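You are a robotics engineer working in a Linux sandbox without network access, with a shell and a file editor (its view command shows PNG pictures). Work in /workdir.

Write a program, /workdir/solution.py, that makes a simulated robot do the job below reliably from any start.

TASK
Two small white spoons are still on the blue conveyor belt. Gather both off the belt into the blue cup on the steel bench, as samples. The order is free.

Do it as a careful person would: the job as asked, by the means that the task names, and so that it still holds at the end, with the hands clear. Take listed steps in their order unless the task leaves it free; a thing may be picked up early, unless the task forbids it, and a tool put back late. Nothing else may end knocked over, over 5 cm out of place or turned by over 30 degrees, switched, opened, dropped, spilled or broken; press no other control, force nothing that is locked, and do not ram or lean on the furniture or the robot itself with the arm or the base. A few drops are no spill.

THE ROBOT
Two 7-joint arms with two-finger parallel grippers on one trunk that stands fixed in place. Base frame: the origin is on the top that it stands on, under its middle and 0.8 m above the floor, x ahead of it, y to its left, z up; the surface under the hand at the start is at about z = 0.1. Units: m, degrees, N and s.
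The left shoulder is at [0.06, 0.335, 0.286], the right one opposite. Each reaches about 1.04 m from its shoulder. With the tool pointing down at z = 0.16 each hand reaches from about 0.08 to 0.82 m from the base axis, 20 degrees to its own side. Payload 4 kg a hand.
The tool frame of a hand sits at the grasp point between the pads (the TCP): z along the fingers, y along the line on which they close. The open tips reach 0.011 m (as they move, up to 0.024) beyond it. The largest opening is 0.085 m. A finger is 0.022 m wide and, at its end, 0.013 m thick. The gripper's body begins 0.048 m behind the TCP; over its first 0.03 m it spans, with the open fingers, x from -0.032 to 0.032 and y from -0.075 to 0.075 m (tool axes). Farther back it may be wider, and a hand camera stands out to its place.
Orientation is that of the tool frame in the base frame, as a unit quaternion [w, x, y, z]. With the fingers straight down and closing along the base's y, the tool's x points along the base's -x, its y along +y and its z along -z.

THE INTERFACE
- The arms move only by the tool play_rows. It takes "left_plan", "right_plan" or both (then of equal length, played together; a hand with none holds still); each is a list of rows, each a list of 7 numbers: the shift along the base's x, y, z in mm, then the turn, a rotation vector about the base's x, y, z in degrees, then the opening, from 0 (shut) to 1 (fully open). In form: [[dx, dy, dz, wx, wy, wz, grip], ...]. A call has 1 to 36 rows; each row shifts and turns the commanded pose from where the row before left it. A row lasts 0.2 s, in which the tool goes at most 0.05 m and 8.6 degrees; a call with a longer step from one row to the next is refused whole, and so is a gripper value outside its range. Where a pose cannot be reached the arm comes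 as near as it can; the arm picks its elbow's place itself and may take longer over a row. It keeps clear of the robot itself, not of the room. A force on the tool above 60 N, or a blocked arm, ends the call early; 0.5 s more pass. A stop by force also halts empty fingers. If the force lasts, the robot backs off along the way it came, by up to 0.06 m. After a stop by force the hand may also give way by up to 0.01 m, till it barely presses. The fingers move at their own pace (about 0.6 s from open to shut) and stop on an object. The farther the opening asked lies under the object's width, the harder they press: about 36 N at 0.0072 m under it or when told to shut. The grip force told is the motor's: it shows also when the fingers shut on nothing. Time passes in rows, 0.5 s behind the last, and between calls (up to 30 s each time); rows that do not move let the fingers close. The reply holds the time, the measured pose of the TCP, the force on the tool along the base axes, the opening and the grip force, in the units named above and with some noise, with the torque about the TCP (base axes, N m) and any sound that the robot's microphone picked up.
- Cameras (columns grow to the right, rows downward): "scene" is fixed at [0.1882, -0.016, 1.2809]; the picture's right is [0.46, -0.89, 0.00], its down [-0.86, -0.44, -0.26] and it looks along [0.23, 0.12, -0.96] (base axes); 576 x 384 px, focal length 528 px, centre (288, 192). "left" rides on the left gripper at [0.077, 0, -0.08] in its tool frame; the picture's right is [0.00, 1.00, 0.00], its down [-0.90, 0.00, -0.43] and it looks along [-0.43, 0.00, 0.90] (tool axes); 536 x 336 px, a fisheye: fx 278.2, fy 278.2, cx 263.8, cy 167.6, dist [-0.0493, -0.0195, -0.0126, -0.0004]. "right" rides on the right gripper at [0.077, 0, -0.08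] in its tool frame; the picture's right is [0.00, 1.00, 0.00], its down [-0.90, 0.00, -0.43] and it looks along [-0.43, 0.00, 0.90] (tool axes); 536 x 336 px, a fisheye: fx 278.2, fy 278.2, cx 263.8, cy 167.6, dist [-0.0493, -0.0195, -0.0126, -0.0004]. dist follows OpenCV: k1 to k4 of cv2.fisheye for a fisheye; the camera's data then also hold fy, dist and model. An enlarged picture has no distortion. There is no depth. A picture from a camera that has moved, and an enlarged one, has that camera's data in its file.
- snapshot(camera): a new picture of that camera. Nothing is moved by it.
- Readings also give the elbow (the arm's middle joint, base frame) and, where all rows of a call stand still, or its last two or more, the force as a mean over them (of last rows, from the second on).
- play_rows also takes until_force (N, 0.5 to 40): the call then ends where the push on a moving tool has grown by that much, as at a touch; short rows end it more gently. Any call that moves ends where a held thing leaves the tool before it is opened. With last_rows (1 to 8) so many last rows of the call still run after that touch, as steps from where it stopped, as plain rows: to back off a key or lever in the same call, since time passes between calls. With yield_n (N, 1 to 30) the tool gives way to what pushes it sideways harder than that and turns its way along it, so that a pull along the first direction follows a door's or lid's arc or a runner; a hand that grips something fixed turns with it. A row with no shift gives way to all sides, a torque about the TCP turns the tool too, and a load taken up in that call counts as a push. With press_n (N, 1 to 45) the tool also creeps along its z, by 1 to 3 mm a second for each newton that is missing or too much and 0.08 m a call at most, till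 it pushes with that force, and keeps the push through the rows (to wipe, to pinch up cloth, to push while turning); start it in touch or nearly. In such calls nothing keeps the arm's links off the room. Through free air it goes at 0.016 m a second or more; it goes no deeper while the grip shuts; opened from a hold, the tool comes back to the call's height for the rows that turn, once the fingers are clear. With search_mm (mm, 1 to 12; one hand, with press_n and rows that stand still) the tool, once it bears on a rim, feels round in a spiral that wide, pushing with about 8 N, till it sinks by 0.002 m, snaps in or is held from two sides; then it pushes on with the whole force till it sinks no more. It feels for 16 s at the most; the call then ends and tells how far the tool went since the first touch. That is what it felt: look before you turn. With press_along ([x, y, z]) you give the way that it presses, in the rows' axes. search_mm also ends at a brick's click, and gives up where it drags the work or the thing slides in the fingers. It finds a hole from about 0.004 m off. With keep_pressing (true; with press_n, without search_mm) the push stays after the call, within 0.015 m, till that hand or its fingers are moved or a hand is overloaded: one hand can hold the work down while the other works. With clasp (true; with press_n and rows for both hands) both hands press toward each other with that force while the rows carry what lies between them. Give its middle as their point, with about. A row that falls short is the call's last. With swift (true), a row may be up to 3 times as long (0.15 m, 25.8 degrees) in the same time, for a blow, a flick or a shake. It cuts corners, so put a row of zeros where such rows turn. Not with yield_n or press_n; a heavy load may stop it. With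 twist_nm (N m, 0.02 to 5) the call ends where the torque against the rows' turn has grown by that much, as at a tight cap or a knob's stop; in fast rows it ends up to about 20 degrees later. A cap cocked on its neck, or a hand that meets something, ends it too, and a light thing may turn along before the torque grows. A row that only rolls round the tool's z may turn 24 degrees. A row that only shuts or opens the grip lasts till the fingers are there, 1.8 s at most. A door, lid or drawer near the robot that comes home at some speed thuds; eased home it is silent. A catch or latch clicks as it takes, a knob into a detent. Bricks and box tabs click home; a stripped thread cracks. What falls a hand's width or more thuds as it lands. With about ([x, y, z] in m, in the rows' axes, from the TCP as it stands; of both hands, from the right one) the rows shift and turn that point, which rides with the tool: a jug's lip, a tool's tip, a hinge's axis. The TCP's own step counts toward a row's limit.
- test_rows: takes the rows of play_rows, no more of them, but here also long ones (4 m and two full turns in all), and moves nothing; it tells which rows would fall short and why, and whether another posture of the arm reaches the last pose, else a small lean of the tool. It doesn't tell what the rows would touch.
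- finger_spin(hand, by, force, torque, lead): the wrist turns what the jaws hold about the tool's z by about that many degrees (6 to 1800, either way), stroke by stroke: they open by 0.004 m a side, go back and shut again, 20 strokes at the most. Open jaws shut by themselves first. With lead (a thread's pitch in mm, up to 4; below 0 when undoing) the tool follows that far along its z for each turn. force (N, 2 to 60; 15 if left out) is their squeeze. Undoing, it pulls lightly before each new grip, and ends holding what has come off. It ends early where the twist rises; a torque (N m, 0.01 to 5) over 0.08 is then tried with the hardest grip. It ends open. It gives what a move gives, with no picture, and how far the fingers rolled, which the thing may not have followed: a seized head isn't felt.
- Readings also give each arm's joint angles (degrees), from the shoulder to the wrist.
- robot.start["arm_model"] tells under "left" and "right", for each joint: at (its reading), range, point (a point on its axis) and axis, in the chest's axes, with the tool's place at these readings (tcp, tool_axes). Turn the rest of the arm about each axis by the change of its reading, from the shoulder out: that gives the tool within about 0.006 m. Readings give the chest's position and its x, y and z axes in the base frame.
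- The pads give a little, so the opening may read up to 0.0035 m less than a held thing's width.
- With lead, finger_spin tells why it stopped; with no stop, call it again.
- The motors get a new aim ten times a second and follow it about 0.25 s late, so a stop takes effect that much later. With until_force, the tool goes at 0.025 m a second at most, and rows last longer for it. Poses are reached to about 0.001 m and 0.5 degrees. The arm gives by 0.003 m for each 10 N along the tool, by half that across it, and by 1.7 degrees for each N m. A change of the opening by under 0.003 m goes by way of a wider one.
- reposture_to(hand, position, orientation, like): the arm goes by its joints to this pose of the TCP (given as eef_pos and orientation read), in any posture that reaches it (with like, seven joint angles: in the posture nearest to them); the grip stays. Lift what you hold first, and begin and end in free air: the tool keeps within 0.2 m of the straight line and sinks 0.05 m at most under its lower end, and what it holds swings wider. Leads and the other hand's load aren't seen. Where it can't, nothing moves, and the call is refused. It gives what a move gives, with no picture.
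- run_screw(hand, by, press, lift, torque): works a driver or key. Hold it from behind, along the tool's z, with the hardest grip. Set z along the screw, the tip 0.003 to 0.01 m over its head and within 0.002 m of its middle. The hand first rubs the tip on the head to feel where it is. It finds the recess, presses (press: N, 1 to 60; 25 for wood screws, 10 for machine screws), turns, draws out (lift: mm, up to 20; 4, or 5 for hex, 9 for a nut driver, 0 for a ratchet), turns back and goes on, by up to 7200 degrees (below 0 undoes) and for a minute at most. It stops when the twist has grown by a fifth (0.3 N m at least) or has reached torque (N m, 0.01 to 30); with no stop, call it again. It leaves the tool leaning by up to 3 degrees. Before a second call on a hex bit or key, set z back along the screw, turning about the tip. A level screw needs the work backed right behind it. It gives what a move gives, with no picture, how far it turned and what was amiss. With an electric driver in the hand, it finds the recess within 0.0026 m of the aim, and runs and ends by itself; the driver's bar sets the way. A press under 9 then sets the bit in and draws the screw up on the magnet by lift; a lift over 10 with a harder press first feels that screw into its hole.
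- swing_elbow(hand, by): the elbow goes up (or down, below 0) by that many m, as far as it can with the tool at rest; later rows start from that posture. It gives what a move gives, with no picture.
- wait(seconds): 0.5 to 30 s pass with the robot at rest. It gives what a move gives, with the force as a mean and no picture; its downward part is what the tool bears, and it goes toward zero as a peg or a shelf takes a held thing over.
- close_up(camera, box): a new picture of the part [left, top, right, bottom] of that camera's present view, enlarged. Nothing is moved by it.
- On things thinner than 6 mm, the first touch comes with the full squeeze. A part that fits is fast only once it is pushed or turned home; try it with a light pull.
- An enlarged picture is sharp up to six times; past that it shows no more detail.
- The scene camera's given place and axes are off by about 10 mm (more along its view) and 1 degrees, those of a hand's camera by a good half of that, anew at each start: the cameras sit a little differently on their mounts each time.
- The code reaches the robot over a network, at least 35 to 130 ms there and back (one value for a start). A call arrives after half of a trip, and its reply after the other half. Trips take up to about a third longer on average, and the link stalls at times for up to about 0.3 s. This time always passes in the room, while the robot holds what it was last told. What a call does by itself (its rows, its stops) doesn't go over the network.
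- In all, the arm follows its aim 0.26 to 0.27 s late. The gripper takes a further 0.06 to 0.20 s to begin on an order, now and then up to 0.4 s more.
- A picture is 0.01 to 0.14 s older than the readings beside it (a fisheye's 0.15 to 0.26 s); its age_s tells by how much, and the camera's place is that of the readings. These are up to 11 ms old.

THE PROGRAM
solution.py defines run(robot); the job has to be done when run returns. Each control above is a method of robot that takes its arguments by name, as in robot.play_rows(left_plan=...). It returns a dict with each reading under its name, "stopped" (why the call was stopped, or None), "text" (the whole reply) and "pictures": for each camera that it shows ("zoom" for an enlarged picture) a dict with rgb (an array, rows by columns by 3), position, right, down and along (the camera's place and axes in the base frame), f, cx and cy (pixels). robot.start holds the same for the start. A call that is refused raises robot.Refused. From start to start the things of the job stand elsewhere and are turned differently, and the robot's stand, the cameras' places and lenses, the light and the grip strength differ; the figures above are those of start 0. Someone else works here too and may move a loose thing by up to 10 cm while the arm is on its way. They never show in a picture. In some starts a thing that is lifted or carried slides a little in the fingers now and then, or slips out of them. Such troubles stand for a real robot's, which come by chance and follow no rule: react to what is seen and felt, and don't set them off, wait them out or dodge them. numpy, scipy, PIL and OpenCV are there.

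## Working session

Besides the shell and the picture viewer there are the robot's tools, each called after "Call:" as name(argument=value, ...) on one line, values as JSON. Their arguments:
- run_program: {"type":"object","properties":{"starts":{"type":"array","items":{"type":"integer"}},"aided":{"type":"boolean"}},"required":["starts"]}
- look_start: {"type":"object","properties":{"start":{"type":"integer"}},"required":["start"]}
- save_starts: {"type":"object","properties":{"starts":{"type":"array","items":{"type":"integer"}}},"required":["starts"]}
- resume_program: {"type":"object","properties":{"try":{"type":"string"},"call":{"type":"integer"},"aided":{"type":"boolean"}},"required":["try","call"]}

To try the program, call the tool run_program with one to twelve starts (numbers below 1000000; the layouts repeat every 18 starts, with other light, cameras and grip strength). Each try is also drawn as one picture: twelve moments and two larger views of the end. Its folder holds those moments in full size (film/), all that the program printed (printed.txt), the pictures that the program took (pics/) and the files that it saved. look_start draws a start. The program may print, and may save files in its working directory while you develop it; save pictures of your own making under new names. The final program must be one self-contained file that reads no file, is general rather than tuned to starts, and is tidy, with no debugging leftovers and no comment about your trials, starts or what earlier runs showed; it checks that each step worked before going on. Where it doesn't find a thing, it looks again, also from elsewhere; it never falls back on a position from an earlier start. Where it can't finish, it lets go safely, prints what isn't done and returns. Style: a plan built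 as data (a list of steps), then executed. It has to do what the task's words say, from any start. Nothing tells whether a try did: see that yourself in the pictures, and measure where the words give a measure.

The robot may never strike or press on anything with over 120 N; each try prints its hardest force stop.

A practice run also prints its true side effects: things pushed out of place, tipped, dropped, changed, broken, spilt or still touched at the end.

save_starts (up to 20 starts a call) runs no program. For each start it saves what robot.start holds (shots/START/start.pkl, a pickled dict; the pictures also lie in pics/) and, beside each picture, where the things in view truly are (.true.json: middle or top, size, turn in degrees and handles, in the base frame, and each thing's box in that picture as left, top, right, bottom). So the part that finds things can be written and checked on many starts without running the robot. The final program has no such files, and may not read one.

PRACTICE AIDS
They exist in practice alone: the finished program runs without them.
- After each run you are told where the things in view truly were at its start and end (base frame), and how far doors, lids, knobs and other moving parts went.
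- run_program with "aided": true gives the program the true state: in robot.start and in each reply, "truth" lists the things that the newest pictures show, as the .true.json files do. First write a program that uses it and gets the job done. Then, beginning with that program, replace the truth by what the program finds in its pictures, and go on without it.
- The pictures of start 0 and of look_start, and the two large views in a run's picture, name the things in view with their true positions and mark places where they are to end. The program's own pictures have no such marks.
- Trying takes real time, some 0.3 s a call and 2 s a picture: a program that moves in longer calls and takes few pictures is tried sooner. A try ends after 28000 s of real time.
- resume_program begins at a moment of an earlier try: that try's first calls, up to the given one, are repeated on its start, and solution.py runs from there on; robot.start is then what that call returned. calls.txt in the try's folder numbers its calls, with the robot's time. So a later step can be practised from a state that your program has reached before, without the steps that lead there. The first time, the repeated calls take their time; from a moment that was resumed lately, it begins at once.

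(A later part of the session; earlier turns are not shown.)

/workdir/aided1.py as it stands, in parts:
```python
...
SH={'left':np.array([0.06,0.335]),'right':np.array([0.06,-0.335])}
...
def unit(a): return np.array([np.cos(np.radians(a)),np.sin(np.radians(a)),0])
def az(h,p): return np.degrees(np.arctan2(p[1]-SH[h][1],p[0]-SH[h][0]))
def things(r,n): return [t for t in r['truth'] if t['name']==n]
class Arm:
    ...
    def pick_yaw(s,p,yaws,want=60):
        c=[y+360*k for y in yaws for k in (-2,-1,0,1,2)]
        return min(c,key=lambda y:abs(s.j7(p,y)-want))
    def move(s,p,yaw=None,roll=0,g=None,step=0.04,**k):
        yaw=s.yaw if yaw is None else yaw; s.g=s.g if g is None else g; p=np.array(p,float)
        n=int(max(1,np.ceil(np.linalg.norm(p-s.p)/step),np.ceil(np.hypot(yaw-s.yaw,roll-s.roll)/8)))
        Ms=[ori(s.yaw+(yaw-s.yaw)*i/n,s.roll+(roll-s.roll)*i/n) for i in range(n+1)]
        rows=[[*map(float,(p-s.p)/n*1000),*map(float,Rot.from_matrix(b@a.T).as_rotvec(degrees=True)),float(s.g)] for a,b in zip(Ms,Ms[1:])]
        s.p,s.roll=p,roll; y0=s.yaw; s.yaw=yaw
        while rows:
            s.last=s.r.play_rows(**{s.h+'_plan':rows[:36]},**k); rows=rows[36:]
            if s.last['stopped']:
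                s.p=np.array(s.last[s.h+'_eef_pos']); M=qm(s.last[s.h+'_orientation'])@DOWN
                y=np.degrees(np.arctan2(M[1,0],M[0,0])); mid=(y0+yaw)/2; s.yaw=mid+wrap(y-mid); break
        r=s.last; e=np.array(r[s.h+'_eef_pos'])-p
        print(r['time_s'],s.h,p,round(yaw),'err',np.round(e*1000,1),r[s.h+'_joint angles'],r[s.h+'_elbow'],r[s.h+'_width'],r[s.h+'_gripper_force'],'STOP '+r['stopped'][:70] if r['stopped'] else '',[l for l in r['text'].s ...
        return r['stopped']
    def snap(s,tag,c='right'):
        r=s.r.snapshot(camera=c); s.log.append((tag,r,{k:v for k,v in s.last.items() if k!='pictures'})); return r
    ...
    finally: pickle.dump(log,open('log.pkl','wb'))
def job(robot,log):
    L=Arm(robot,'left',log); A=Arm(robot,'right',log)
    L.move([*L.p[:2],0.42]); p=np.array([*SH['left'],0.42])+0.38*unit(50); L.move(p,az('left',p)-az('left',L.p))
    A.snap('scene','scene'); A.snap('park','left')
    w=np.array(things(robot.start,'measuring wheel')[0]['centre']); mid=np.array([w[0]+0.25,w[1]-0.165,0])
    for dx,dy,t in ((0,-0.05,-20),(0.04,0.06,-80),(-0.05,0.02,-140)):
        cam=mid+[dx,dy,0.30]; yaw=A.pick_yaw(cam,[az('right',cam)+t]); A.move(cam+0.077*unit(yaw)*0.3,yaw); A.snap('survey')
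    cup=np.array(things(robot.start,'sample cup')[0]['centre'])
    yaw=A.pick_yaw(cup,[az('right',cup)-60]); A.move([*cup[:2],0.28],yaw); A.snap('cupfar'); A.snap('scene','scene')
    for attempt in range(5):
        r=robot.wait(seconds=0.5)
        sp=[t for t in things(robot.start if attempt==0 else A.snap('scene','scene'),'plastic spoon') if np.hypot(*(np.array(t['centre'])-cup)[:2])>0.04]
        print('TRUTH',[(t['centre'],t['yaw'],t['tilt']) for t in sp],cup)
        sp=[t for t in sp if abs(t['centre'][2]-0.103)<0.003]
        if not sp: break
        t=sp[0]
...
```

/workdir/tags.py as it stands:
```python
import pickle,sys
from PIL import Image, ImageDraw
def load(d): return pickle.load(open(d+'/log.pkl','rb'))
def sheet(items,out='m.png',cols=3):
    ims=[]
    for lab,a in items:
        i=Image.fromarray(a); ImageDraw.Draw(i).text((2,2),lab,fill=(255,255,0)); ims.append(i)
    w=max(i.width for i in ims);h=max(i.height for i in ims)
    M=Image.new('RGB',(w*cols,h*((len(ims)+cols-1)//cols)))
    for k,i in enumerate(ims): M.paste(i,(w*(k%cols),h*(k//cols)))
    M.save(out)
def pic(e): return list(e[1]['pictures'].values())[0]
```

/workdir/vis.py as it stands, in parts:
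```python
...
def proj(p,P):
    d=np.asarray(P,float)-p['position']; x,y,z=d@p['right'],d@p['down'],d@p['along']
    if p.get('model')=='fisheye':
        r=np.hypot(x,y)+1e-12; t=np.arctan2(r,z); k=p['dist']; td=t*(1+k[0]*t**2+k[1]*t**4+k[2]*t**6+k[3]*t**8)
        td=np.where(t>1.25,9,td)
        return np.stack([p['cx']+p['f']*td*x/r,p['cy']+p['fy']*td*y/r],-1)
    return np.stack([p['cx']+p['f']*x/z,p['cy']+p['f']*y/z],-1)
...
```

```bash
cd /workdir; cat > exp_geo.py <<'EOF'
exec_src=None
EOF
python - <<'EOF'
src=open('/workdir/aided1.py').read()
head=src[:src.index('def job(')]
head=head.replace("        print(r['time_s']","        0 and print(r['time_s']")
job='''def job(robot,log):
    L=Arm(robot,'left',log); A=Arm(robot,'right',log)
    L.move([*L.p[:2],0.42]); p=np.array([*SH['left'],0.42])+0.38*unit(50); L.move(p,az('left',p)-az('left',L.p))
    w=np.array(things(robot.start,'measuring wheel')[0]['centre']); w[2]=0
    for dx,dy,z,yaw in ((0.06,-0.05,0.24,90),(0.06,-0.05,0.24,0),(0.06,0.0,0.24,-90),(0.06,0.12,0.24,-90),(0.18,0.0,0.24,-90),(0.22,0.1,0.24,-90),(0.15,0.03,0.24,-180),(0.05,0.03,0.24,-180),(-0.05,-0.1,0.24,-180),(-0.12,-0.12,0.24,-90),(-0.2,-0.12,0.24,0),(-0.12,0.05,0.24,-45)):
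        cam=w+[dx,dy,z]; p=cam+0.077*unit(yaw); y=A.pick_yaw(p,[yaw],0); A.move(p,y); A.snap('geo')
        print(np.round(np.array(A.last['right_eef_pos'])-p,3))
'''
open('/workdir/solution.py','w').write(head+job)
EOF
```

```text
(no output)
```

Call:
run_program(starts=[4], aided=true)

```text
start 4: the program ran to its end; ended at 41 s after 26 calls; force stops 0; side effects: none; picture: runs/009_start4/film.png
truly, at the start (base frame, m): plastic spoon middle [0.538, -0.038, 0.103], turned 22.0 degrees; sample cup middle [0.139, 0.196, 0.028], turned 78.0 degrees; plastic spoon middle [0.511, -0.168, 0.103], turned 79.0 degrees; encoder arm middle [0.331, 0.081, 0.129], turned to -0.0 degrees (shut 0.0, open 100.0); measuring wheel middle [0.315, 0.044, 0.132], turned to -0.0 degrees (shut 0.0, open 360.0); sensor cable middle [0.642, -0.453, 0.14]; pressure knob middle [0.5, 0.484, 0.232], turned to 180.0 degrees (shut 0.0, open 180.0); scorched spoon middle [0.329, -0.395, 0.007], turned -93.0 degrees; tub lid middle [0.3, 0.355, 0.056], turned -90.0 degrees; catch tray middle [0.254, -0.121, 0.025], turned -90.0 degrees; inspection dish middle [0.295, -0.425, 0.008], turned -90.0 degrees; batch tub middle [0.3, 0.355, 0.029], turned -90.0 degrees; air shut-off valve middle [0.5, 0.55, 0.231], turned to 90.0 degrees (shut 0.0, open 90.0); main switch middle [0.321, -0.555, 0.082], turned to 90.0 degrees (shut 0.0, open 90.0); scorched spoon middle [0.264, -0.456, 0.007], turned 86.0 degrees; sensor cable middle [0.805, -0.463, 0.14]
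truly, at the end (base frame, m): plastic spoon middle [0.538, -0.038, 0.103], turned 22.0 degrees; sample cup middle [0.139, 0.196, 0.028], turned 78.0 degrees; plastic spoon middle [0.511, -0.168, 0.103], turned 79.0 degrees; measuring wheel middle [0.315, 0.044, 0.132], turned to -0.0 degrees (shut 0.0, open 360.0); encoder arm middle [0.331, 0.081, 0.129], turned to -0.0 degrees (shut 0.0, open 100.0); catch tray middle [0.254, -0.121, 0.025], turned -90.0 degrees; air shut-off valve middle [0.5, 0.55, 0.231], turned to 90.0 degrees (shut 0.0, open 90.0); pressure knob middle [0.5, 0.484, 0.232], turned to 180.0 degrees (shut 0.0, open 180.0); spray bottle trigger middle [0.518, 0.734, 0.225], turned to -0.0 degrees (shut 0.0, open 20.0); tub lid middle [0.3, 0.355, 0.056], turned -90.0 degrees; batch tub middle [0.3, 0.355, 0.029], turned -90.0 degrees; pre-inked stamp middle [0.29, 0.7, 0.038], turned -90.0 degrees; spray bottle middle [0.53, 0.7, 0.135], turned -70.0 degrees; marker pen middle [0.34, 0.62, 0.009], turned -10.0 degrees; sponge middle [0.4, 0.7, 0.016]; bench scale middle [0.23, 0.5, 0.021], turned -90.0 degrees
truly, parts that move: encoder arm turns from 0 (shut) to 100 (open) degrees: -0 at the start, -0 to -0 on the way, -0 at the end; measuring wheel turns from 0 (shut) to 360 (open) degrees: -0 at the start, -0 to -0 on the way, -0 at the end; pressure knob turns from 0 (shut) to 180 (open) degrees: 180 at the start, 180 to 180 on the way, 180 at the end; air shut-off valve turns from 0 (shut) to 90 (open) degrees: 90 at the start, 90 to 90 on the way, 90 at the end; main switch turns from 0 (shut) to 90 (open) degrees: 90 at the start, 90 to 90 on the way, 90 at the end; speed dial turns from 0 (shut) to 120 (open) degrees: 0 at the start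, 0 to 0 on the way, 0 at the end; spray bottle trigger turns from 0 (shut) to 20 (open) degrees: -0 at the start, -0 to -0 on the way, -0 at the end; front pusher slides from 0 (shut) to 60 (open) mm: 0 at the start, 0 to 0 on the way, 0 at the end
[-0.001  0.001  0.001]
[ 0.001 -0.001  0.002]
[ 0.001 -0.     0.002]
[0.001 0.    0.002]
[ 0.002 -0.001  0.002]
[ 0.001 -0.001  0.002]
[0.001 0.    0.002]
[-0.    -0.     0.001]
[-0.001 -0.     0.002]
[ 0.001 -0.     0.002]
[0.    0.    0.002]
[-0.001  0.001  0.001]
```

```bash
cd /workdir; python -c "
from tags import *
L=load('runs/009_start4')
sheet([(str(i),pic(e)['rgb']) for i,e in enumerate(L[1:])],'m.png',3)
"
```

```text
(no output)
```

View /workdir/m.png

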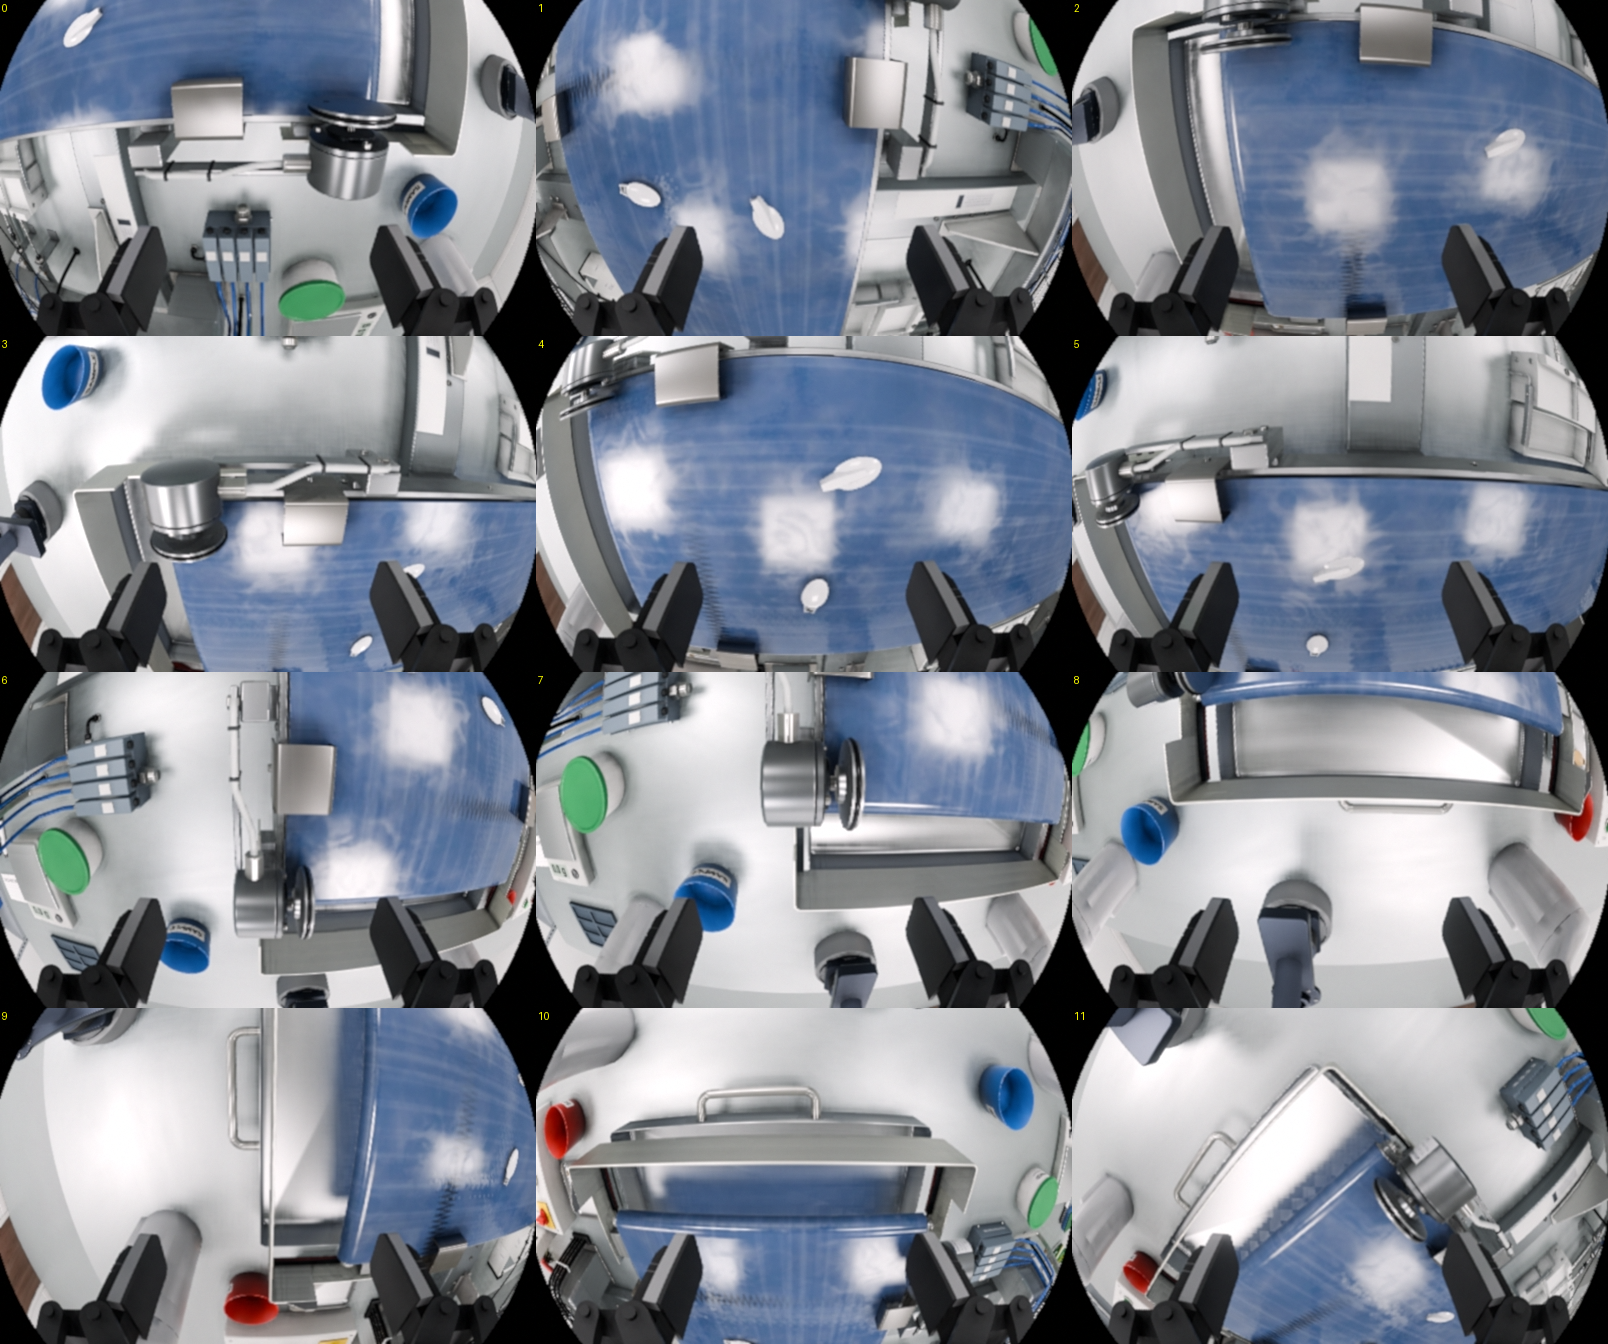

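```bash
cd /workdir; cat > v2.py <<'EOF'
import cv2, numpy as np
from scipy.optimize import least_squares
from scipy.spatial.transform import Rotation
from scipy.ndimage import map_coordinates
np.set_printoptions(precision=4,suppress=True,linewidth=200)

def unit(deg):
    return np.array([np.cos(np.radians(deg)), np.sin(np.radians(deg))])

def turn(deg):
    c, s = unit(deg)
    return np.array([[c, -s], [s, c]])

def wrap(deg):
    return (deg + 180) % 360 - 180

class View:
    def __init__(self, picture, mount=None):
        self.picture, self.rgb = picture, picture["rgb"]
        self.mount = np.zeros(6) if mount is None else mount
    def pose(self, mount=None):
        mount = self.mount if mount is None else mount
        axes = np.column_stack([self.picture[k] for k in ("right", "down", "along")])
        return np.asarray(self.picture["position"]) + axes @ mount[:3], axes @ Rotation.from_rotvec(mount[3:]).as_matrix()
    def project(self, points, mount=None):
        origin, axes = self.pose(mount)
        p, local = self.picture, (points - origin) @ axes
        off = np.hypot(local[..., 0], local[..., 1]) + 1e-12
        angle = np.arctan2(off, local[..., 2])
        if p.get("model") == "fisheye":
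            radius = angle * np.polyval([*p["dist"][::-1], 1], angle ** 2)
        else:
            radius = np.tan(angle)
        radius = np.where(angle < 1.1, radius, 99)
        return local[..., :2] * (radius / off)[..., None] * [p["f"], p.get("fy", p["f"])] + [p["cx"], p["cy"]]
    def sample(self, xy, z):
        pixels = self.project(np.concatenate([xy, np.full((*xy.shape[:-1], 1), z)], -1)).astype(np.float32) - 0.5
        seen = (pixels >= 0).all(-1) & (pixels <= np.array(self.rgb.shape[1::-1]) - 1).all(-1)
        return cv2.remap(self.rgb.astype(np.float32), pixels, None, cv2.INTER_LINEAR, borderMode=cv2.BORDER_REPLICATE), seen

def grid(low, high, step):
    return np.stack(np.meshgrid(*(np.arange(a, b, step) for a, b in zip(low, high)), indexing="ij"), -1)

def spoon_outline():
    a = np.radians(np.linspace(-146, 146, 60))
    bowl = np.column_stack([5 + 21 * np.cos(a), 13 * np.sin(a)])
    side = np.linspace([-14.5, 7], [-25, 4.7], 8)
    end = np.linspace([-26, 3], [-26, -3], 5)
    points = np.vstack([bowl, side, end, side[::-1] * [1, -1]]) / 1000
    along = np.roll(points, -1, 0) - np.roll(points, 1, 0)
    return points, along[:, ::-1] * [1, -1] / np.linalg.norm(along, axis=1)[:, None]
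OUTLINE, NORMALS = spoon_outline()

def edge_field(red, floor):
    red = cv2.GaussianBlur(red, (0, 0), 0.7)
    g = (cv2.Sobel(red, -1, 0, 1) + 1j * cv2.Sobel(red, -1, 1, 0)) / 8
    return g * g / (np.abs(g) ** 2 + floor ** 2)

def candidates(view, low, high, z, step=0.001, floor=3, least=0.3):
    xy = grid(low, high, step)
    rgb, seen = view.sample(xy, z)
    field = edge_field(rgb[..., 0], floor) * seen
    re, im = field.real.astype(np.float32), field.imag.astype(np.float32)
    half = int(0.028 / step) + 1
    scores = []
    yaws = np.arange(0, 360, 10)
    for yaw in yaws:
        kernel = np.zeros((2 * half + 1,) * 2, complex)
        cells = np.round(OUTLINE @ turn(yaw).T / step).astype(int) + half
        np.add.at(kernel, tuple(cells.T), (NORMALS @ turn(yaw).T @ [1, 1j]) ** 2 / len(cells))
        scores.append(cv2.filter2D(re, -1, kernel.real) + cv2.filter2D(im, -1, kernel.imag))
    scores = np.array(scores); best = scores.max(0); out = []
    for _ in range(8):
        i = np.unravel_index(best.argmax(), best.shape)
        if best[i] < least: break
        out.append((xy[i], yaws[scores[:, i[0], i[1]].argmax()], best[i]))
        best[np.linalg.norm(xy - xy[i], axis=-1) < 0.02] = 0
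    return out
EOF
cat > t2.py <<'EOF'
from v2 import *; from tags import *; import time
for s in range(6):
    for e in load(f'runs/008_start{s}'):
        if e[0] not in ('survey',): continue
        v=View(pic(e)); T=[t for t in e[1]['truth'] if t['name']=='plastic spoon']
        c=np.array(v.picture['position'][:2]); t0=time.time()
        out=candidates(v,c-0.25,c+0.25,0.103)
        row=[]
        for p,y,sc in out[:5]:
            d=[np.linalg.norm(p-t['centre'][:2]) for t in T]+[9]; k=int(np.argmin(d))
            row.append(f"{sc:.2f}"+(f"[{d[k]*1000:.0f}mm {wrap(y-T[k]['yaw']):.0f}]" if d[k]<0.025 else ''))
        print(s,e[0],len(T),' '.join(row),round(time.time()-t0,2))
EOF
python t2.py
```

```text
0 survey 2 0.86[6mm 5] 0.65[2mm -2] 0.58 0.58 0.56 1.29
0 survey 2 0.95[3mm -2] 0.89[3mm -5] 0.54 0.52 0.46 1.12
0 survey 2 0.96[2mm -2] 0.56 0.55 0.54 0.54 1.1
1 survey 2 0.59 0.58 0.54 0.51 0.51 1.12
1 survey 2 0.89[7mm -2] 0.64[10mm -3] 0.54 0.53 0.51 1.06
1 survey 2 0.93[4mm -2] 0.85[6mm -3] 0.58 0.54 0.53 0.99
2 survey 2 0.89[7mm -2] 0.58 0.55 0.54 0.53 0.99
2 survey 2 0.94[3mm -2] 0.93[2mm -2] 0.54 0.54 0.54 1.09
2 survey 2 0.96[2mm -2] 0.56 0.56 0.54 0.52 1.15
3 survey 2 0.93[8mm -4] 0.69[6mm -2] 0.69 0.59 0.55 1.18
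3 survey 2 0.96[8mm -2] 0.87[8mm 6] 0.57 0.55 0.53 1.01
3 survey 2 0.97[9mm -2] 0.88[10mm -4] 0.58 0.57 0.56 0.99
4 survey 2 0.92[9mm 1] 0.68[10mm -2] 0.58 0.55 0.55 0.88
4 survey 2 0.91[10mm -2] 0.89[8mm 1] 0.58 0.56 0.52 0.91
4 survey 2 0.93[9mm -2] 0.65[3mm 1] 0.60 0.56 0.56 0.92
5 survey 2 0.90[4mm 4] 0.62 0.58 0.57 0.56 1.08
5 survey 2 0.92[6mm -2] 0.89[4mm 4] 0.50 0.49 0.46 1.08
5 survey 2 0.95[5mm -2] 0.66 0.61 0.57[3mm -6] 0.57 1.01
```

```bash
cd /workdir; cat >> v2.py <<'EOF'

def refine(view, xy, yaw, z):
    xy, scale = np.array(xy, float), 1.0
    for reach in (0.004, 0.003, 0.002):
        points, normals = OUTLINE @ turn(yaw).T, NORMALS @ turn(yaw).T
        offsets = np.linspace(-reach, reach, 33)
        rgb, seen = view.sample(xy + scale * points[:, None] + offsets[:, None] * normals[:, None], z)
        slope = np.abs(np.gradient(cv2.blur(rgb[..., 0], (3, 1)), axis=1)) * np.exp(-(offsets / reach) ** 2 / 2)
        weights = slope ** 4 + 1e-9
        miss = weights @ offsets / weights.sum(1)
        trust = np.minimum(1, slope.max(1) / (np.median(slope.max(1)) + 1e-6)) * seen.all(1)
        A = np.column_stack([normals, points[:, 0] * normals[:, 1] - points[:, 1] * normals[:, 0], (points * normals).sum(1)])
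        fit = least_squares(lambda q: trust * (A @ q - miss) / 0.0005, np.zeros(4), loss="soft_l1").x
        xy, yaw, scale = xy + fit[:2], yaw + np.degrees(fit[2]), np.clip(scale + fit[3], 0.85, 1.15)
    def shade(x0, x1, half):
        return view.sample(xy + scale * grid((x0, -half), (x1, half), 0.0005) @ turn(yaw).T, z)[0]
    stub, bowl = shade(-0.0235, -0.016, 0.003), shade(-0.008, 0.018, 0.007)
    return xy, yaw, scale, stub, bowl

def calibrate(sights):
    names = sorted({s[0] for s in sights})
    def misses(q):
        out = [q[:3] / [0.004, 0.004, 0.007], q[3:6] / 0.01]
        for name, view, pixel, z, _ in sights:
            i = 6 + 2 * names.index(name)
            out.append((view.project(np.array([*q[i:i + 2], z]), q[:6]) - pixel) / 1.5)
        return np.concatenate(out)
    first = [next(s[4] for s in sights if s[0] == n) for n in names]
    fit = least_squares(misses, np.concatenate([np.zeros(6), *first]), loss="soft_l1", x_scale=0.005)
    return fit.x[:6], fit
EOF
cat > t3.py <<'EOF'
from v2 import *; from tags import *; import time,pickle
mounts={}
for s in range(6):
    sights=[]; mount=np.zeros(6); print('start',s)
    for e in load(f'runs/008_start{s}'):
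        if e[0] not in ('survey','nadir','hover'): continue
        v=View(pic(e),mount); T=[t for t in e[1]['truth'] if t['name']=='plastic spoon' and abs(t['centre'][2]-0.103)<0.002]
        for t in T:
            c=np.array(t['centre'][:2]); out=candidates(v,c-0.045,c+0.045,0.103)
            if not out or out[0][2]<0.78:
                if e[0]!='survey' and np.linalg.norm(c-v.picture['position'][:2])<0.09: print('  weak',e[0],out[:1])
                continue
            xy,yaw,sc,stub,bowl=refine(v,*out[0][:2],0.103)
            name=tuple(t['centre'])
            sights.append((name,v,v.project(np.array([*xy,0.103])),0.103,xy))
            e0=(xy-c)*1000
            mount,fit=calibrate(sights); v.mount=mount
            xy,yaw,sc,stub,bowl=refine(v,xy,yaw,0.103)
            if len(sights)<13: print(f"  {e[0]:7s} off {np.linalg.norm(c-v.picture['position'][:2]):.2f} sc {out[0][2]:.2f} pre {np.round(e0,1)} post {np.round((xy-c)*1000,1)} yaw {wrap(yaw-t['yaw']):.1f} scale {sc:.3f} tilt {t['tilt']} stub/bowl {np.percentile(stub[...,0],25)/np.median(bowl[...,0]):.2f} bowl {np.median(bowl[...,0]):.0f}")
    print('  mount',np.round(mount[:3]*1000,1),np.round(np.degrees(mount[3:]),2),'rms',np.sqrt(np.mean(fit.fun[6:]**2))*1.5); mounts[s]=mount
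pickle.dump(mounts,open('mounts.pkl','wb'))
EOF
python t3.py
```

```text
start 0
  survey  off 0.23 sc 0.85 pre [1.5 5.6] post [1.5 5.6] yaw 0.8 scale 1.054 tilt 0 stub/bowl 0.73 bowl 221
  survey  off 0.04 sc 0.95 pre [0.1 4. ] post [0.1 4. ] yaw -0.4 scale 1.010 tilt 180 stub/bowl 1.01 bowl 233
  survey  off 0.10 sc 0.89 pre [2.  3.5] post [0.3 3.3] yaw 0.0 scale 1.044 tilt 0 stub/bowl 0.75 bowl 238
  survey  off 0.01 sc 0.97 pre [1.1 2.3] post [-0.7  1.3] yaw -0.5 scale 0.996 tilt 180 stub/bowl 1.02 bowl 219
  nadir   off 0.02 sc 0.96 pre [2.2 0.7] post [0.5 0. ] yaw -0.8 scale 0.986 tilt 180 stub/bowl 1.00 bowl 223
  nadir   off 0.01 sc 0.97 pre [-0.9  0.1] post [-0.5 -0.2] yaw -0.3 scale 0.981 tilt 180 stub/bowl 1.00 bowl 235
  nadir   off 0.14 sc 0.84 pre [ 0.5 -0.5] post [ 0.7 -0.3] yaw 0.7 scale 1.036 tilt 0 stub/bowl 0.73 bowl 242
  weak hover [(array([0.535, 0.014]), np.int64(20), np.float32(0.7794371))]
  hover   off 0.17 sc 0.88 pre [ 0.5 -0.4] post [ 0.5 -0.2] yaw 0.6 scale 1.035 tilt 0 stub/bowl 0.66 bowl 214
  nadir   off 0.02 sc 0.89 pre [0.3 1. ] post [0.5 0.9] yaw 0.3 scale 1.026 tilt 0 stub/bowl 0.70 bowl 252
  nadir   off 0.03 sc 0.90 pre [ 0.7 -0.7] post [ 0.8 -0.5] yaw -0.2 scale 1.020 tilt 0 stub/bowl 0.67 bowl 220
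  weak hover [(array([0.679, 0.019]), np.int64(310), np.float32(0.547378))]
  nadir   off 0.02 sc 0.90 pre [ 0.4 -0.1] post [ 0.4 -0.1] yaw 0.1 scale 1.014 tilt 0 stub/bowl 0.75 bowl 250
  nadir   off 0.03 sc 0.89 pre [ 0.5 -0.2] post [ 0.5 -0.2] yaw -0.2 scale 1.023 tilt 0 stub/bowl 0.62 bowl 218
  weak hover [(array([0.7  , 0.008]), np.int64(320), np.float32(0.5312998))]
  weak hover [(array([0.675, 0.039]), np.int64(140), np.float32(0.6151562))]
  weak hover [(array([0.687, 0.028]), np.int64(320), np.float32(0.63736004))]
  mount [-0.4  1.7  3.4] [ 0.13 -0.24 -0.24] rms 0.5185085972505289
start 1
  survey  off 0.04 sc 0.89 pre [-6.3  1.2] post [-6.3  1.2] yaw -0.3 scale 1.058 tilt 180 stub/bowl 1.00 bowl 255
  survey  off 0.02 sc 0.94 pre [-1.   3.1] post [-2.  -1.4] yaw -0.4 scale 1.038 tilt 180 stub/bowl 1.00 bowl 255
  survey  off 0.07 sc 0.87 pre [-4.1 -0.3] post [-4.1 -0.3] yaw 0.3 scale 1.079 tilt 0 stub/bowl 0.73 bowl 255
  nadir   off 0.02 sc 0.95 pre [-0.1  2.9] post [-2.2  1.3] yaw -0.1 scale 1.032 tilt 180 stub/bowl 1.00 bowl 254
  weak nadir [(array([ 0.565, -0.004]), np.int64(340), np.float32(0.3584383))]
  nadir   off 0.02 sc 0.94 pre [-2.4  1.2] post [-2.3  1.2] yaw -0.3 scale 1.039 tilt 180 stub/bowl 1.00 bowl 255
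  nadir   off 0.06 sc 0.79 pre [-5.2  1.5] post [-3.7  1.4] yaw -0.3 scale 1.064 tilt 0 stub/bowl 0.58 bowl 255
  hover   off 0.08 sc 0.80 pre [-1.7 -0. ] post [-2.3  0.9] yaw 1.8 scale 1.009 tilt 180 stub/bowl 0.88 bowl 253
  hover   off 0.08 sc 0.85 pre [-1.7 -2. ] post [-1.1 -1. ] yaw 0.2 scale 1.049 tilt 0 stub/bowl 0.63 bowl 255
  nadir   off 0.02 sc 0.95 pre [-0.3  0.2] post [-0.3  0.2] yaw -0.3 scale 0.998 tilt 180 stub/bowl 1.01 bowl 249
  nadir   off 0.13 sc 0.90 pre [0.6 1. ] post [-0.4  0.9] yaw 0.1 scale 1.016 tilt 0 stub/bowl 0.66 bowl 251
  nadir   off 0.02 sc 0.93 pre [-1.3 -1.3] post [-0.8 -1.2] yaw -0.4 scale 0.981 tilt 180 stub/bowl 1.01 bowl 249
  nadir   off 0.13 sc 0.91 pre [-1.  -0.5] post [-0.8 -0.3] yaw 0.8 scale 1.019 tilt 0 stub/bowl 0.71 bowl 251
  mount [ 0.  -0.9 13.1] [ 0.53  0.06 -0.03] rms 1.0474623378189385
start 2
  survey  off 0.19 sc 0.89 pre [6.3 2.6] post [6.3 2.6] yaw 0.6 scale 1.073 tilt 0 stub/bowl 0.81 bowl 255
  survey  off 0.04 sc 0.93 pre [-2.   1.6] post [-2.   1.6] yaw -0.5 scale 1.043 tilt 180 stub/bowl 1.01 bowl 248
  survey  off 0.07 sc 0.94 pre [2.8 0.4] post [2.4 3.1] yaw 0.2 scale 1.061 tilt 0 stub/bowl 0.78 bowl 251
  survey  off 0.01 sc 0.96 pre [2.5 3.1] post [0.  0.7] yaw -0.2 scale 1.016 tilt 180 stub/bowl 1.01 bowl 251
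  nadir   off 0.02 sc 0.95 pre [-0.8 -1.4] post [-1.4 -0.3] yaw -0.2 scale 1.016 tilt 180 stub/bowl 1.00 bowl 254
  weak nadir []
  nadir   off 0.02 sc 0.96 pre [-0.7  0.1] post [-0.9  0.3] yaw 0.1 scale 1.013 tilt 180 stub/bowl 1.00 bowl 239
  nadir   off 0.11 sc 0.91 pre [4.3 0.3] post [ 3.6 -0. ] yaw 0.8 scale 1.052 tilt 0 stub/bowl 0.65 bowl 244
  hover   off 0.08 sc 0.82 pre [-0.9  2. ] post [-1.   0.9] yaw 1.3 scale 1.019 tilt 180 stub/bowl 0.94 bowl 216
  hover   off 0.15 sc 0.89 pre [ 7.8 -3.1] post [ 5.2 -2.7] yaw 0.4 scale 1.052 tilt 0 stub/bowl 0.60 bowl 228
  nadir   off 0.02 sc 0.95 pre [ 0.2 -0.1] post [0.7 0.1] yaw 0.5 scale 1.027 tilt 0 stub/bowl 0.71 bowl 245
  nadir   off 0.02 sc 0.95 pre [ 1. -0.] post [ 1.1 -0.1] yaw 0.2 scale 1.023 tilt 0 stub/bowl 0.73 bowl 244
  hover   off 0.08 sc 0.85 pre [ 1.9 -0.5] post [ 1.7 -0.4] yaw -0.2 scale 1.018 tilt 0 stub/bowl 0.50 bowl 220
  mount [-2.  -2.1  8.5] [ 0.25  0.28 -0.09] rms 1.0439074921876494
start 3
  survey  off 0.12 sc 0.94 pre [4.4 7.3] post [4.4 7.3] yaw 0.4 scale 1.038 tilt 0 stub/bowl 0.72 bowl 219
  survey  off 0.04 sc 0.96 pre [7.8 0.8] post [7.8 0.8] yaw 0.0 scale 0.993 tilt 180 stub/bowl 1.02 bowl 233
  survey  off 0.19 sc 0.88 pre [7.2 2.1] post [2.5 2.5] yaw 0.4 scale 1.031 tilt 0 stub/bowl 0.67 bowl 225
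  survey  off 0.01 sc 0.97 pre [-1.1 -6.1] post [-2.5 -0.6] yaw 1.2 scale 0.998 tilt 180 stub/bowl 1.01 bowl 228
  survey  off 0.17 sc 0.88 pre [-0.8 -0.2] post [-0.9  0.1] yaw 0.6 scale 1.047 tilt 0 stub/bowl 0.71 bowl 221
  nadir   off 0.01 sc 0.97 pre [-1.6  2.3] post [-2.3  1.6] yaw -0.1 scale 0.987 tilt 180 stub/bowl 1.02 bowl 243
  nadir   off 0.18 sc 0.87 pre [-0.5  1.3] post [-0.5  0.7] yaw 0.3 scale 1.042 tilt 0 stub/bowl 0.64 bowl 233
  nadir   off 0.02 sc 0.96 pre [-2.2  1.8] post [-2.3  1.6] yaw -0.2 scale 0.995 tilt 180 stub/bowl 1.00 bowl 225
  nadir   off 0.20 sc 0.87 pre [ 0.3 -0.8] post [-0.3 -0.1] yaw -0.3 scale 1.054 tilt 0 stub/bowl 0.68 bowl 216
  nadir   off 0.02 sc 0.91 pre [-0.5  0.5] post [-0.5  0.5] yaw 0.1 scale 1.005 tilt 180 stub/bowl 1.00 bowl 219
  nadir   off 0.14 sc 0.86 pre [ 1. -1.] post [ 0.5 -0.4] yaw 0.5 scale 1.037 tilt 0 stub/bowl 0.51 bowl 203
  nadir   off 0.02 sc 0.91 pre [-1.9  1.5] post [-1.8  1.1] yaw -0.0 scale 0.995 tilt 180 stub/bowl 1.01 bowl 215
  weak nadir [(array([0.409, 0.056]), np.int64(70), np.float32(0.66955864))]
  weak nadir [(array([0.409, 0.057]), np.int64(70), np.float32(0.6845267))]
  weak hover [(array([0.374, 0.091]), np.int64(260), np.float32(0.54815495))]
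  weak nadir [(array([0.408, 0.057]), np.int64(70), np.float32(0.6200251))]
  weak nadir [(array([0.409, 0.057]), np.int64(70), np.float32(0.67606235))]
  weak hover [(array([0.402, 0.089]), np.int64(260), np.float32(0.5609189))]
  weak nadir [(array([0.408, 0.057]), np.int64(70), np.float32(0.65455806))]
  weak nadir [(array([0.408, 0.056]), np.int64(70), np.float32(0.6587994))]
  weak hover [(array([0.375, 0.094]), np.int64(260), np.float32(0.5485598))]
  mount [-6.7 -2.9 -5.9] [ 0.27 -0.18 -0.12] rms 0.7298714724461861
start 4
  survey  off 0.00 sc 0.94 pre [-8.7  1.6] post [-8.7  1.6] yaw -0.5 scale 1.086 tilt 0 stub/bowl 0.67 bowl 233
  survey  off 0.04 sc 0.91 pre [-7.1  7.1] post [-7.1  7.1] yaw -0.1 scale 1.055 tilt 180 stub/bowl 1.03 bowl 230
  survey  off 0.16 sc 0.87 pre [-8.4 -0.8] post [-9.8  0.1] yaw -0.2 scale 1.080 tilt 0 stub/bowl 0.66 bowl 229
  survey  off 0.01 sc 0.94 pre [1.5 9.7] post [-0.1  3.6] yaw -3.6 scale 0.943 tilt 180 stub/bowl 1.01 bowl 238
  nadir   off 0.02 sc 0.97 pre [-2.6  1.7] post [-2.2  1.6] yaw -0.1 scale 0.991 tilt 180 stub/bowl 1.02 bowl 235
  nadir   off 0.02 sc 0.97 pre [-1.3  0.8] post [-1.8  0.9] yaw -0.2 scale 0.991 tilt 180 stub/bowl 1.01 bowl 232
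  hover   off 0.08 sc 0.81 pre [-2.7  3.1] post [-2.   1.6] yaw 1.2 scale 1.007 tilt 180 stub/bowl 0.92 bowl 207
  nadir   off 0.02 sc 0.97 pre [-0.6  0.7] post [-0.7  0.6] yaw -0.2 scale 1.045 tilt 0 stub/bowl 0.65 bowl 237
  nadir   off 0.02 sc 0.94 pre [-0.7 -0.7] post [-1.  -0.5] yaw -0.5 scale 1.056 tilt 0 stub/bowl 0.55 bowl 221
  weak hover [(array([ 0.509, -0.171]), np.int64(80), np.float32(0.7264471))]
  mount [-2.8  0.6 10.4] [-0.38  0.34  0.06] rms 0.6308977267174054
start 5
  survey  off 0.11 sc 0.89 pre [-3.5 -3.4] post [-3.5 -3.4] yaw 0.2 scale 1.058 tilt 0 stub/bowl 0.72 bowl 208
  survey  off 0.07 sc 0.92 pre [-4.7  2.6] post [-4.7  2.6] yaw -0.5 scale 1.025 tilt 180 stub/bowl 1.02 bowl 197
  survey  off 0.11 sc 0.90 pre [-4.2  0.2] post [-1.3 -0.5] yaw -0.4 scale 1.059 tilt 0 stub/bowl 0.72 bowl 200
  survey  off 0.05 sc 0.94 pre [1.4 3.2] post [0.2 0.5] yaw 0.1 scale 1.012 tilt 180 stub/bowl 0.99 bowl 187
  nadir   off 0.02 sc 0.94 pre [1.2 0.6] post [0.8 0.2] yaw 0.0 scale 1.012 tilt 180 stub/bowl 1.00 bowl 184
  nadir   off 0.01 sc 0.96 pre [ 0.1 -0.8] post [ 0.7 -0.6] yaw -0.2 scale 1.009 tilt 180 stub/bowl 1.00 bowl 199
  hover   off 0.08 sc 0.79 pre [ 1.1 -0.7] post [ 0.9 -0.4] yaw 0.8 scale 1.020 tilt 180 stub/bowl 0.93 bowl 175
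  nadir   off 0.02 sc 0.87 pre [ 0.  -1.6] post [ 0.1 -1.5] yaw -0.1 scale 1.042 tilt 0 stub/bowl 0.48 bowl 202
  nadir   off 0.02 sc 0.88 pre [ 0.4 -0.2] post [ 0.6 -0.6] yaw -0.4 scale 1.035 tilt 0 stub/bowl 0.46 bowl 206
  hover   off 0.08 sc 0.80 pre [-1.9  0.3] post [-1. -0.] yaw 1.8 scale 1.018 tilt 0 stub/bowl 0.52 bowl 193
  mount [3.9 0.5 4.4] [-0.02  0.2  -0.12] rms 0.7064877328835144
```

```bash
cd /workdir; cat > t4.py <<'EOF'
from v2 import *; from tags import *; import pickle
m=pickle.load(open('mounts.pkl','rb'))[4]
V=[View(pic(e),m) for e in load('runs/009_start4')[1:]]
W=np.array([0.315,0.044,0])
def tri(name,obs):
    f=least_squares(lambda p:np.concatenate([V[k].project(p)-(u,v) for k,u,v in obs]),[0.35,0.05,0.1],loss='soft_l1')
    print(name,np.round(f.x-W,3),np.round(f.fun))
tri('bracket in +x',[(0,174,84),(1,312,127),(2,359,66),(6,333,75),(4,183,63)])
tri('bracket in -x',[(0,242,84),(1,312,58),(2,289,62),(6,331,143),(4,120,69)])
tri('bracket out -x',[(0,243,137),(1,369,63),(2,289,5),(6,280,141)])
tri('guard',[(0,457,154),(2,63,33),(3,75,156),(6,262,301),(7,262,236),(8,98,127),(11,254,63),(10,439,160)])
tri('valve +x',[(0,208,212),(6,143,61),(1,432,115)])
tri('valve -x',[(0,268,212),(6,148,134),(1,444,53)])
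tri('pivot',[(0,135,178),(1,389,178),(6,229,14),(3,398,119),(5,209,92)])
tri('beam label a',[(3,412,97),(5,276,65)])
tri('beam label b',[(3,443,100),(5,319,66)])
tri('tub',[(0,312,299),(6,65,189),(7,50,121)])
# ortho mosaics
it=[]
for z,ks in ((0.1,(2,4,6)),(0.0,(3,6,5))):
  for k in ks:
    xy=grid(W[:2]+[-0.2,-0.2],W[:2]+[0.4,0.35],0.001); rgb,seen=V[k].sample(xy,z); a=(rgb*seen[...,None]).astype(np.uint8)
    a[::50,::2]=(255,0,0); a[::2,::50]=(255,0,0); a[200,:]=(0,255,0); a[:,200]=(0,255,0)
    it.append((f'{k} z{z}',np.ascontiguousarray(a[::-1,::-1])))
sheet(it,'m.png',3)
EOF
python t4.py
```

```text
bracket in +x [ 0.124 -0.016  0.123] [-1.  1.  1. -1. -2. -0.  3. -0.  1.  0.]
bracket in -x [ 0.074 -0.016  0.127] [-0. -0.  6. -0. -1. -1.  1. -0.  0.  2.]
bracket out -x [0.075 0.022 0.126] [-0. -1.  1.  0. -0.  2. -1.  0.]
guard [-0.112  0.034  0.125] [-4. -0. -1. -2.  0.  3.  1.  1. -0. -0.  3.  2.  4.  0.  0. -0.]
valve +x [0.134 0.171 0.009] [-0.  1.  1. -1.  0. -1.]
valve -x [0.05  0.165 0.029] [ 3.  6.  0. -0. -1.  1.]
pivot [0.173 0.06  0.111] [ 1. -4. -1. -1. -4. -7.  4.  3. -7. -1.]
beam label a [0.231 0.071 0.027] [ 0. -1. -0.  1.]
beam label b [0.273 0.073 0.038] [ 0. -0. -0.  0.]
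tub [-0.016  0.311  0.05 ] [-0. -0.  1. -0. -1.  0.]
```

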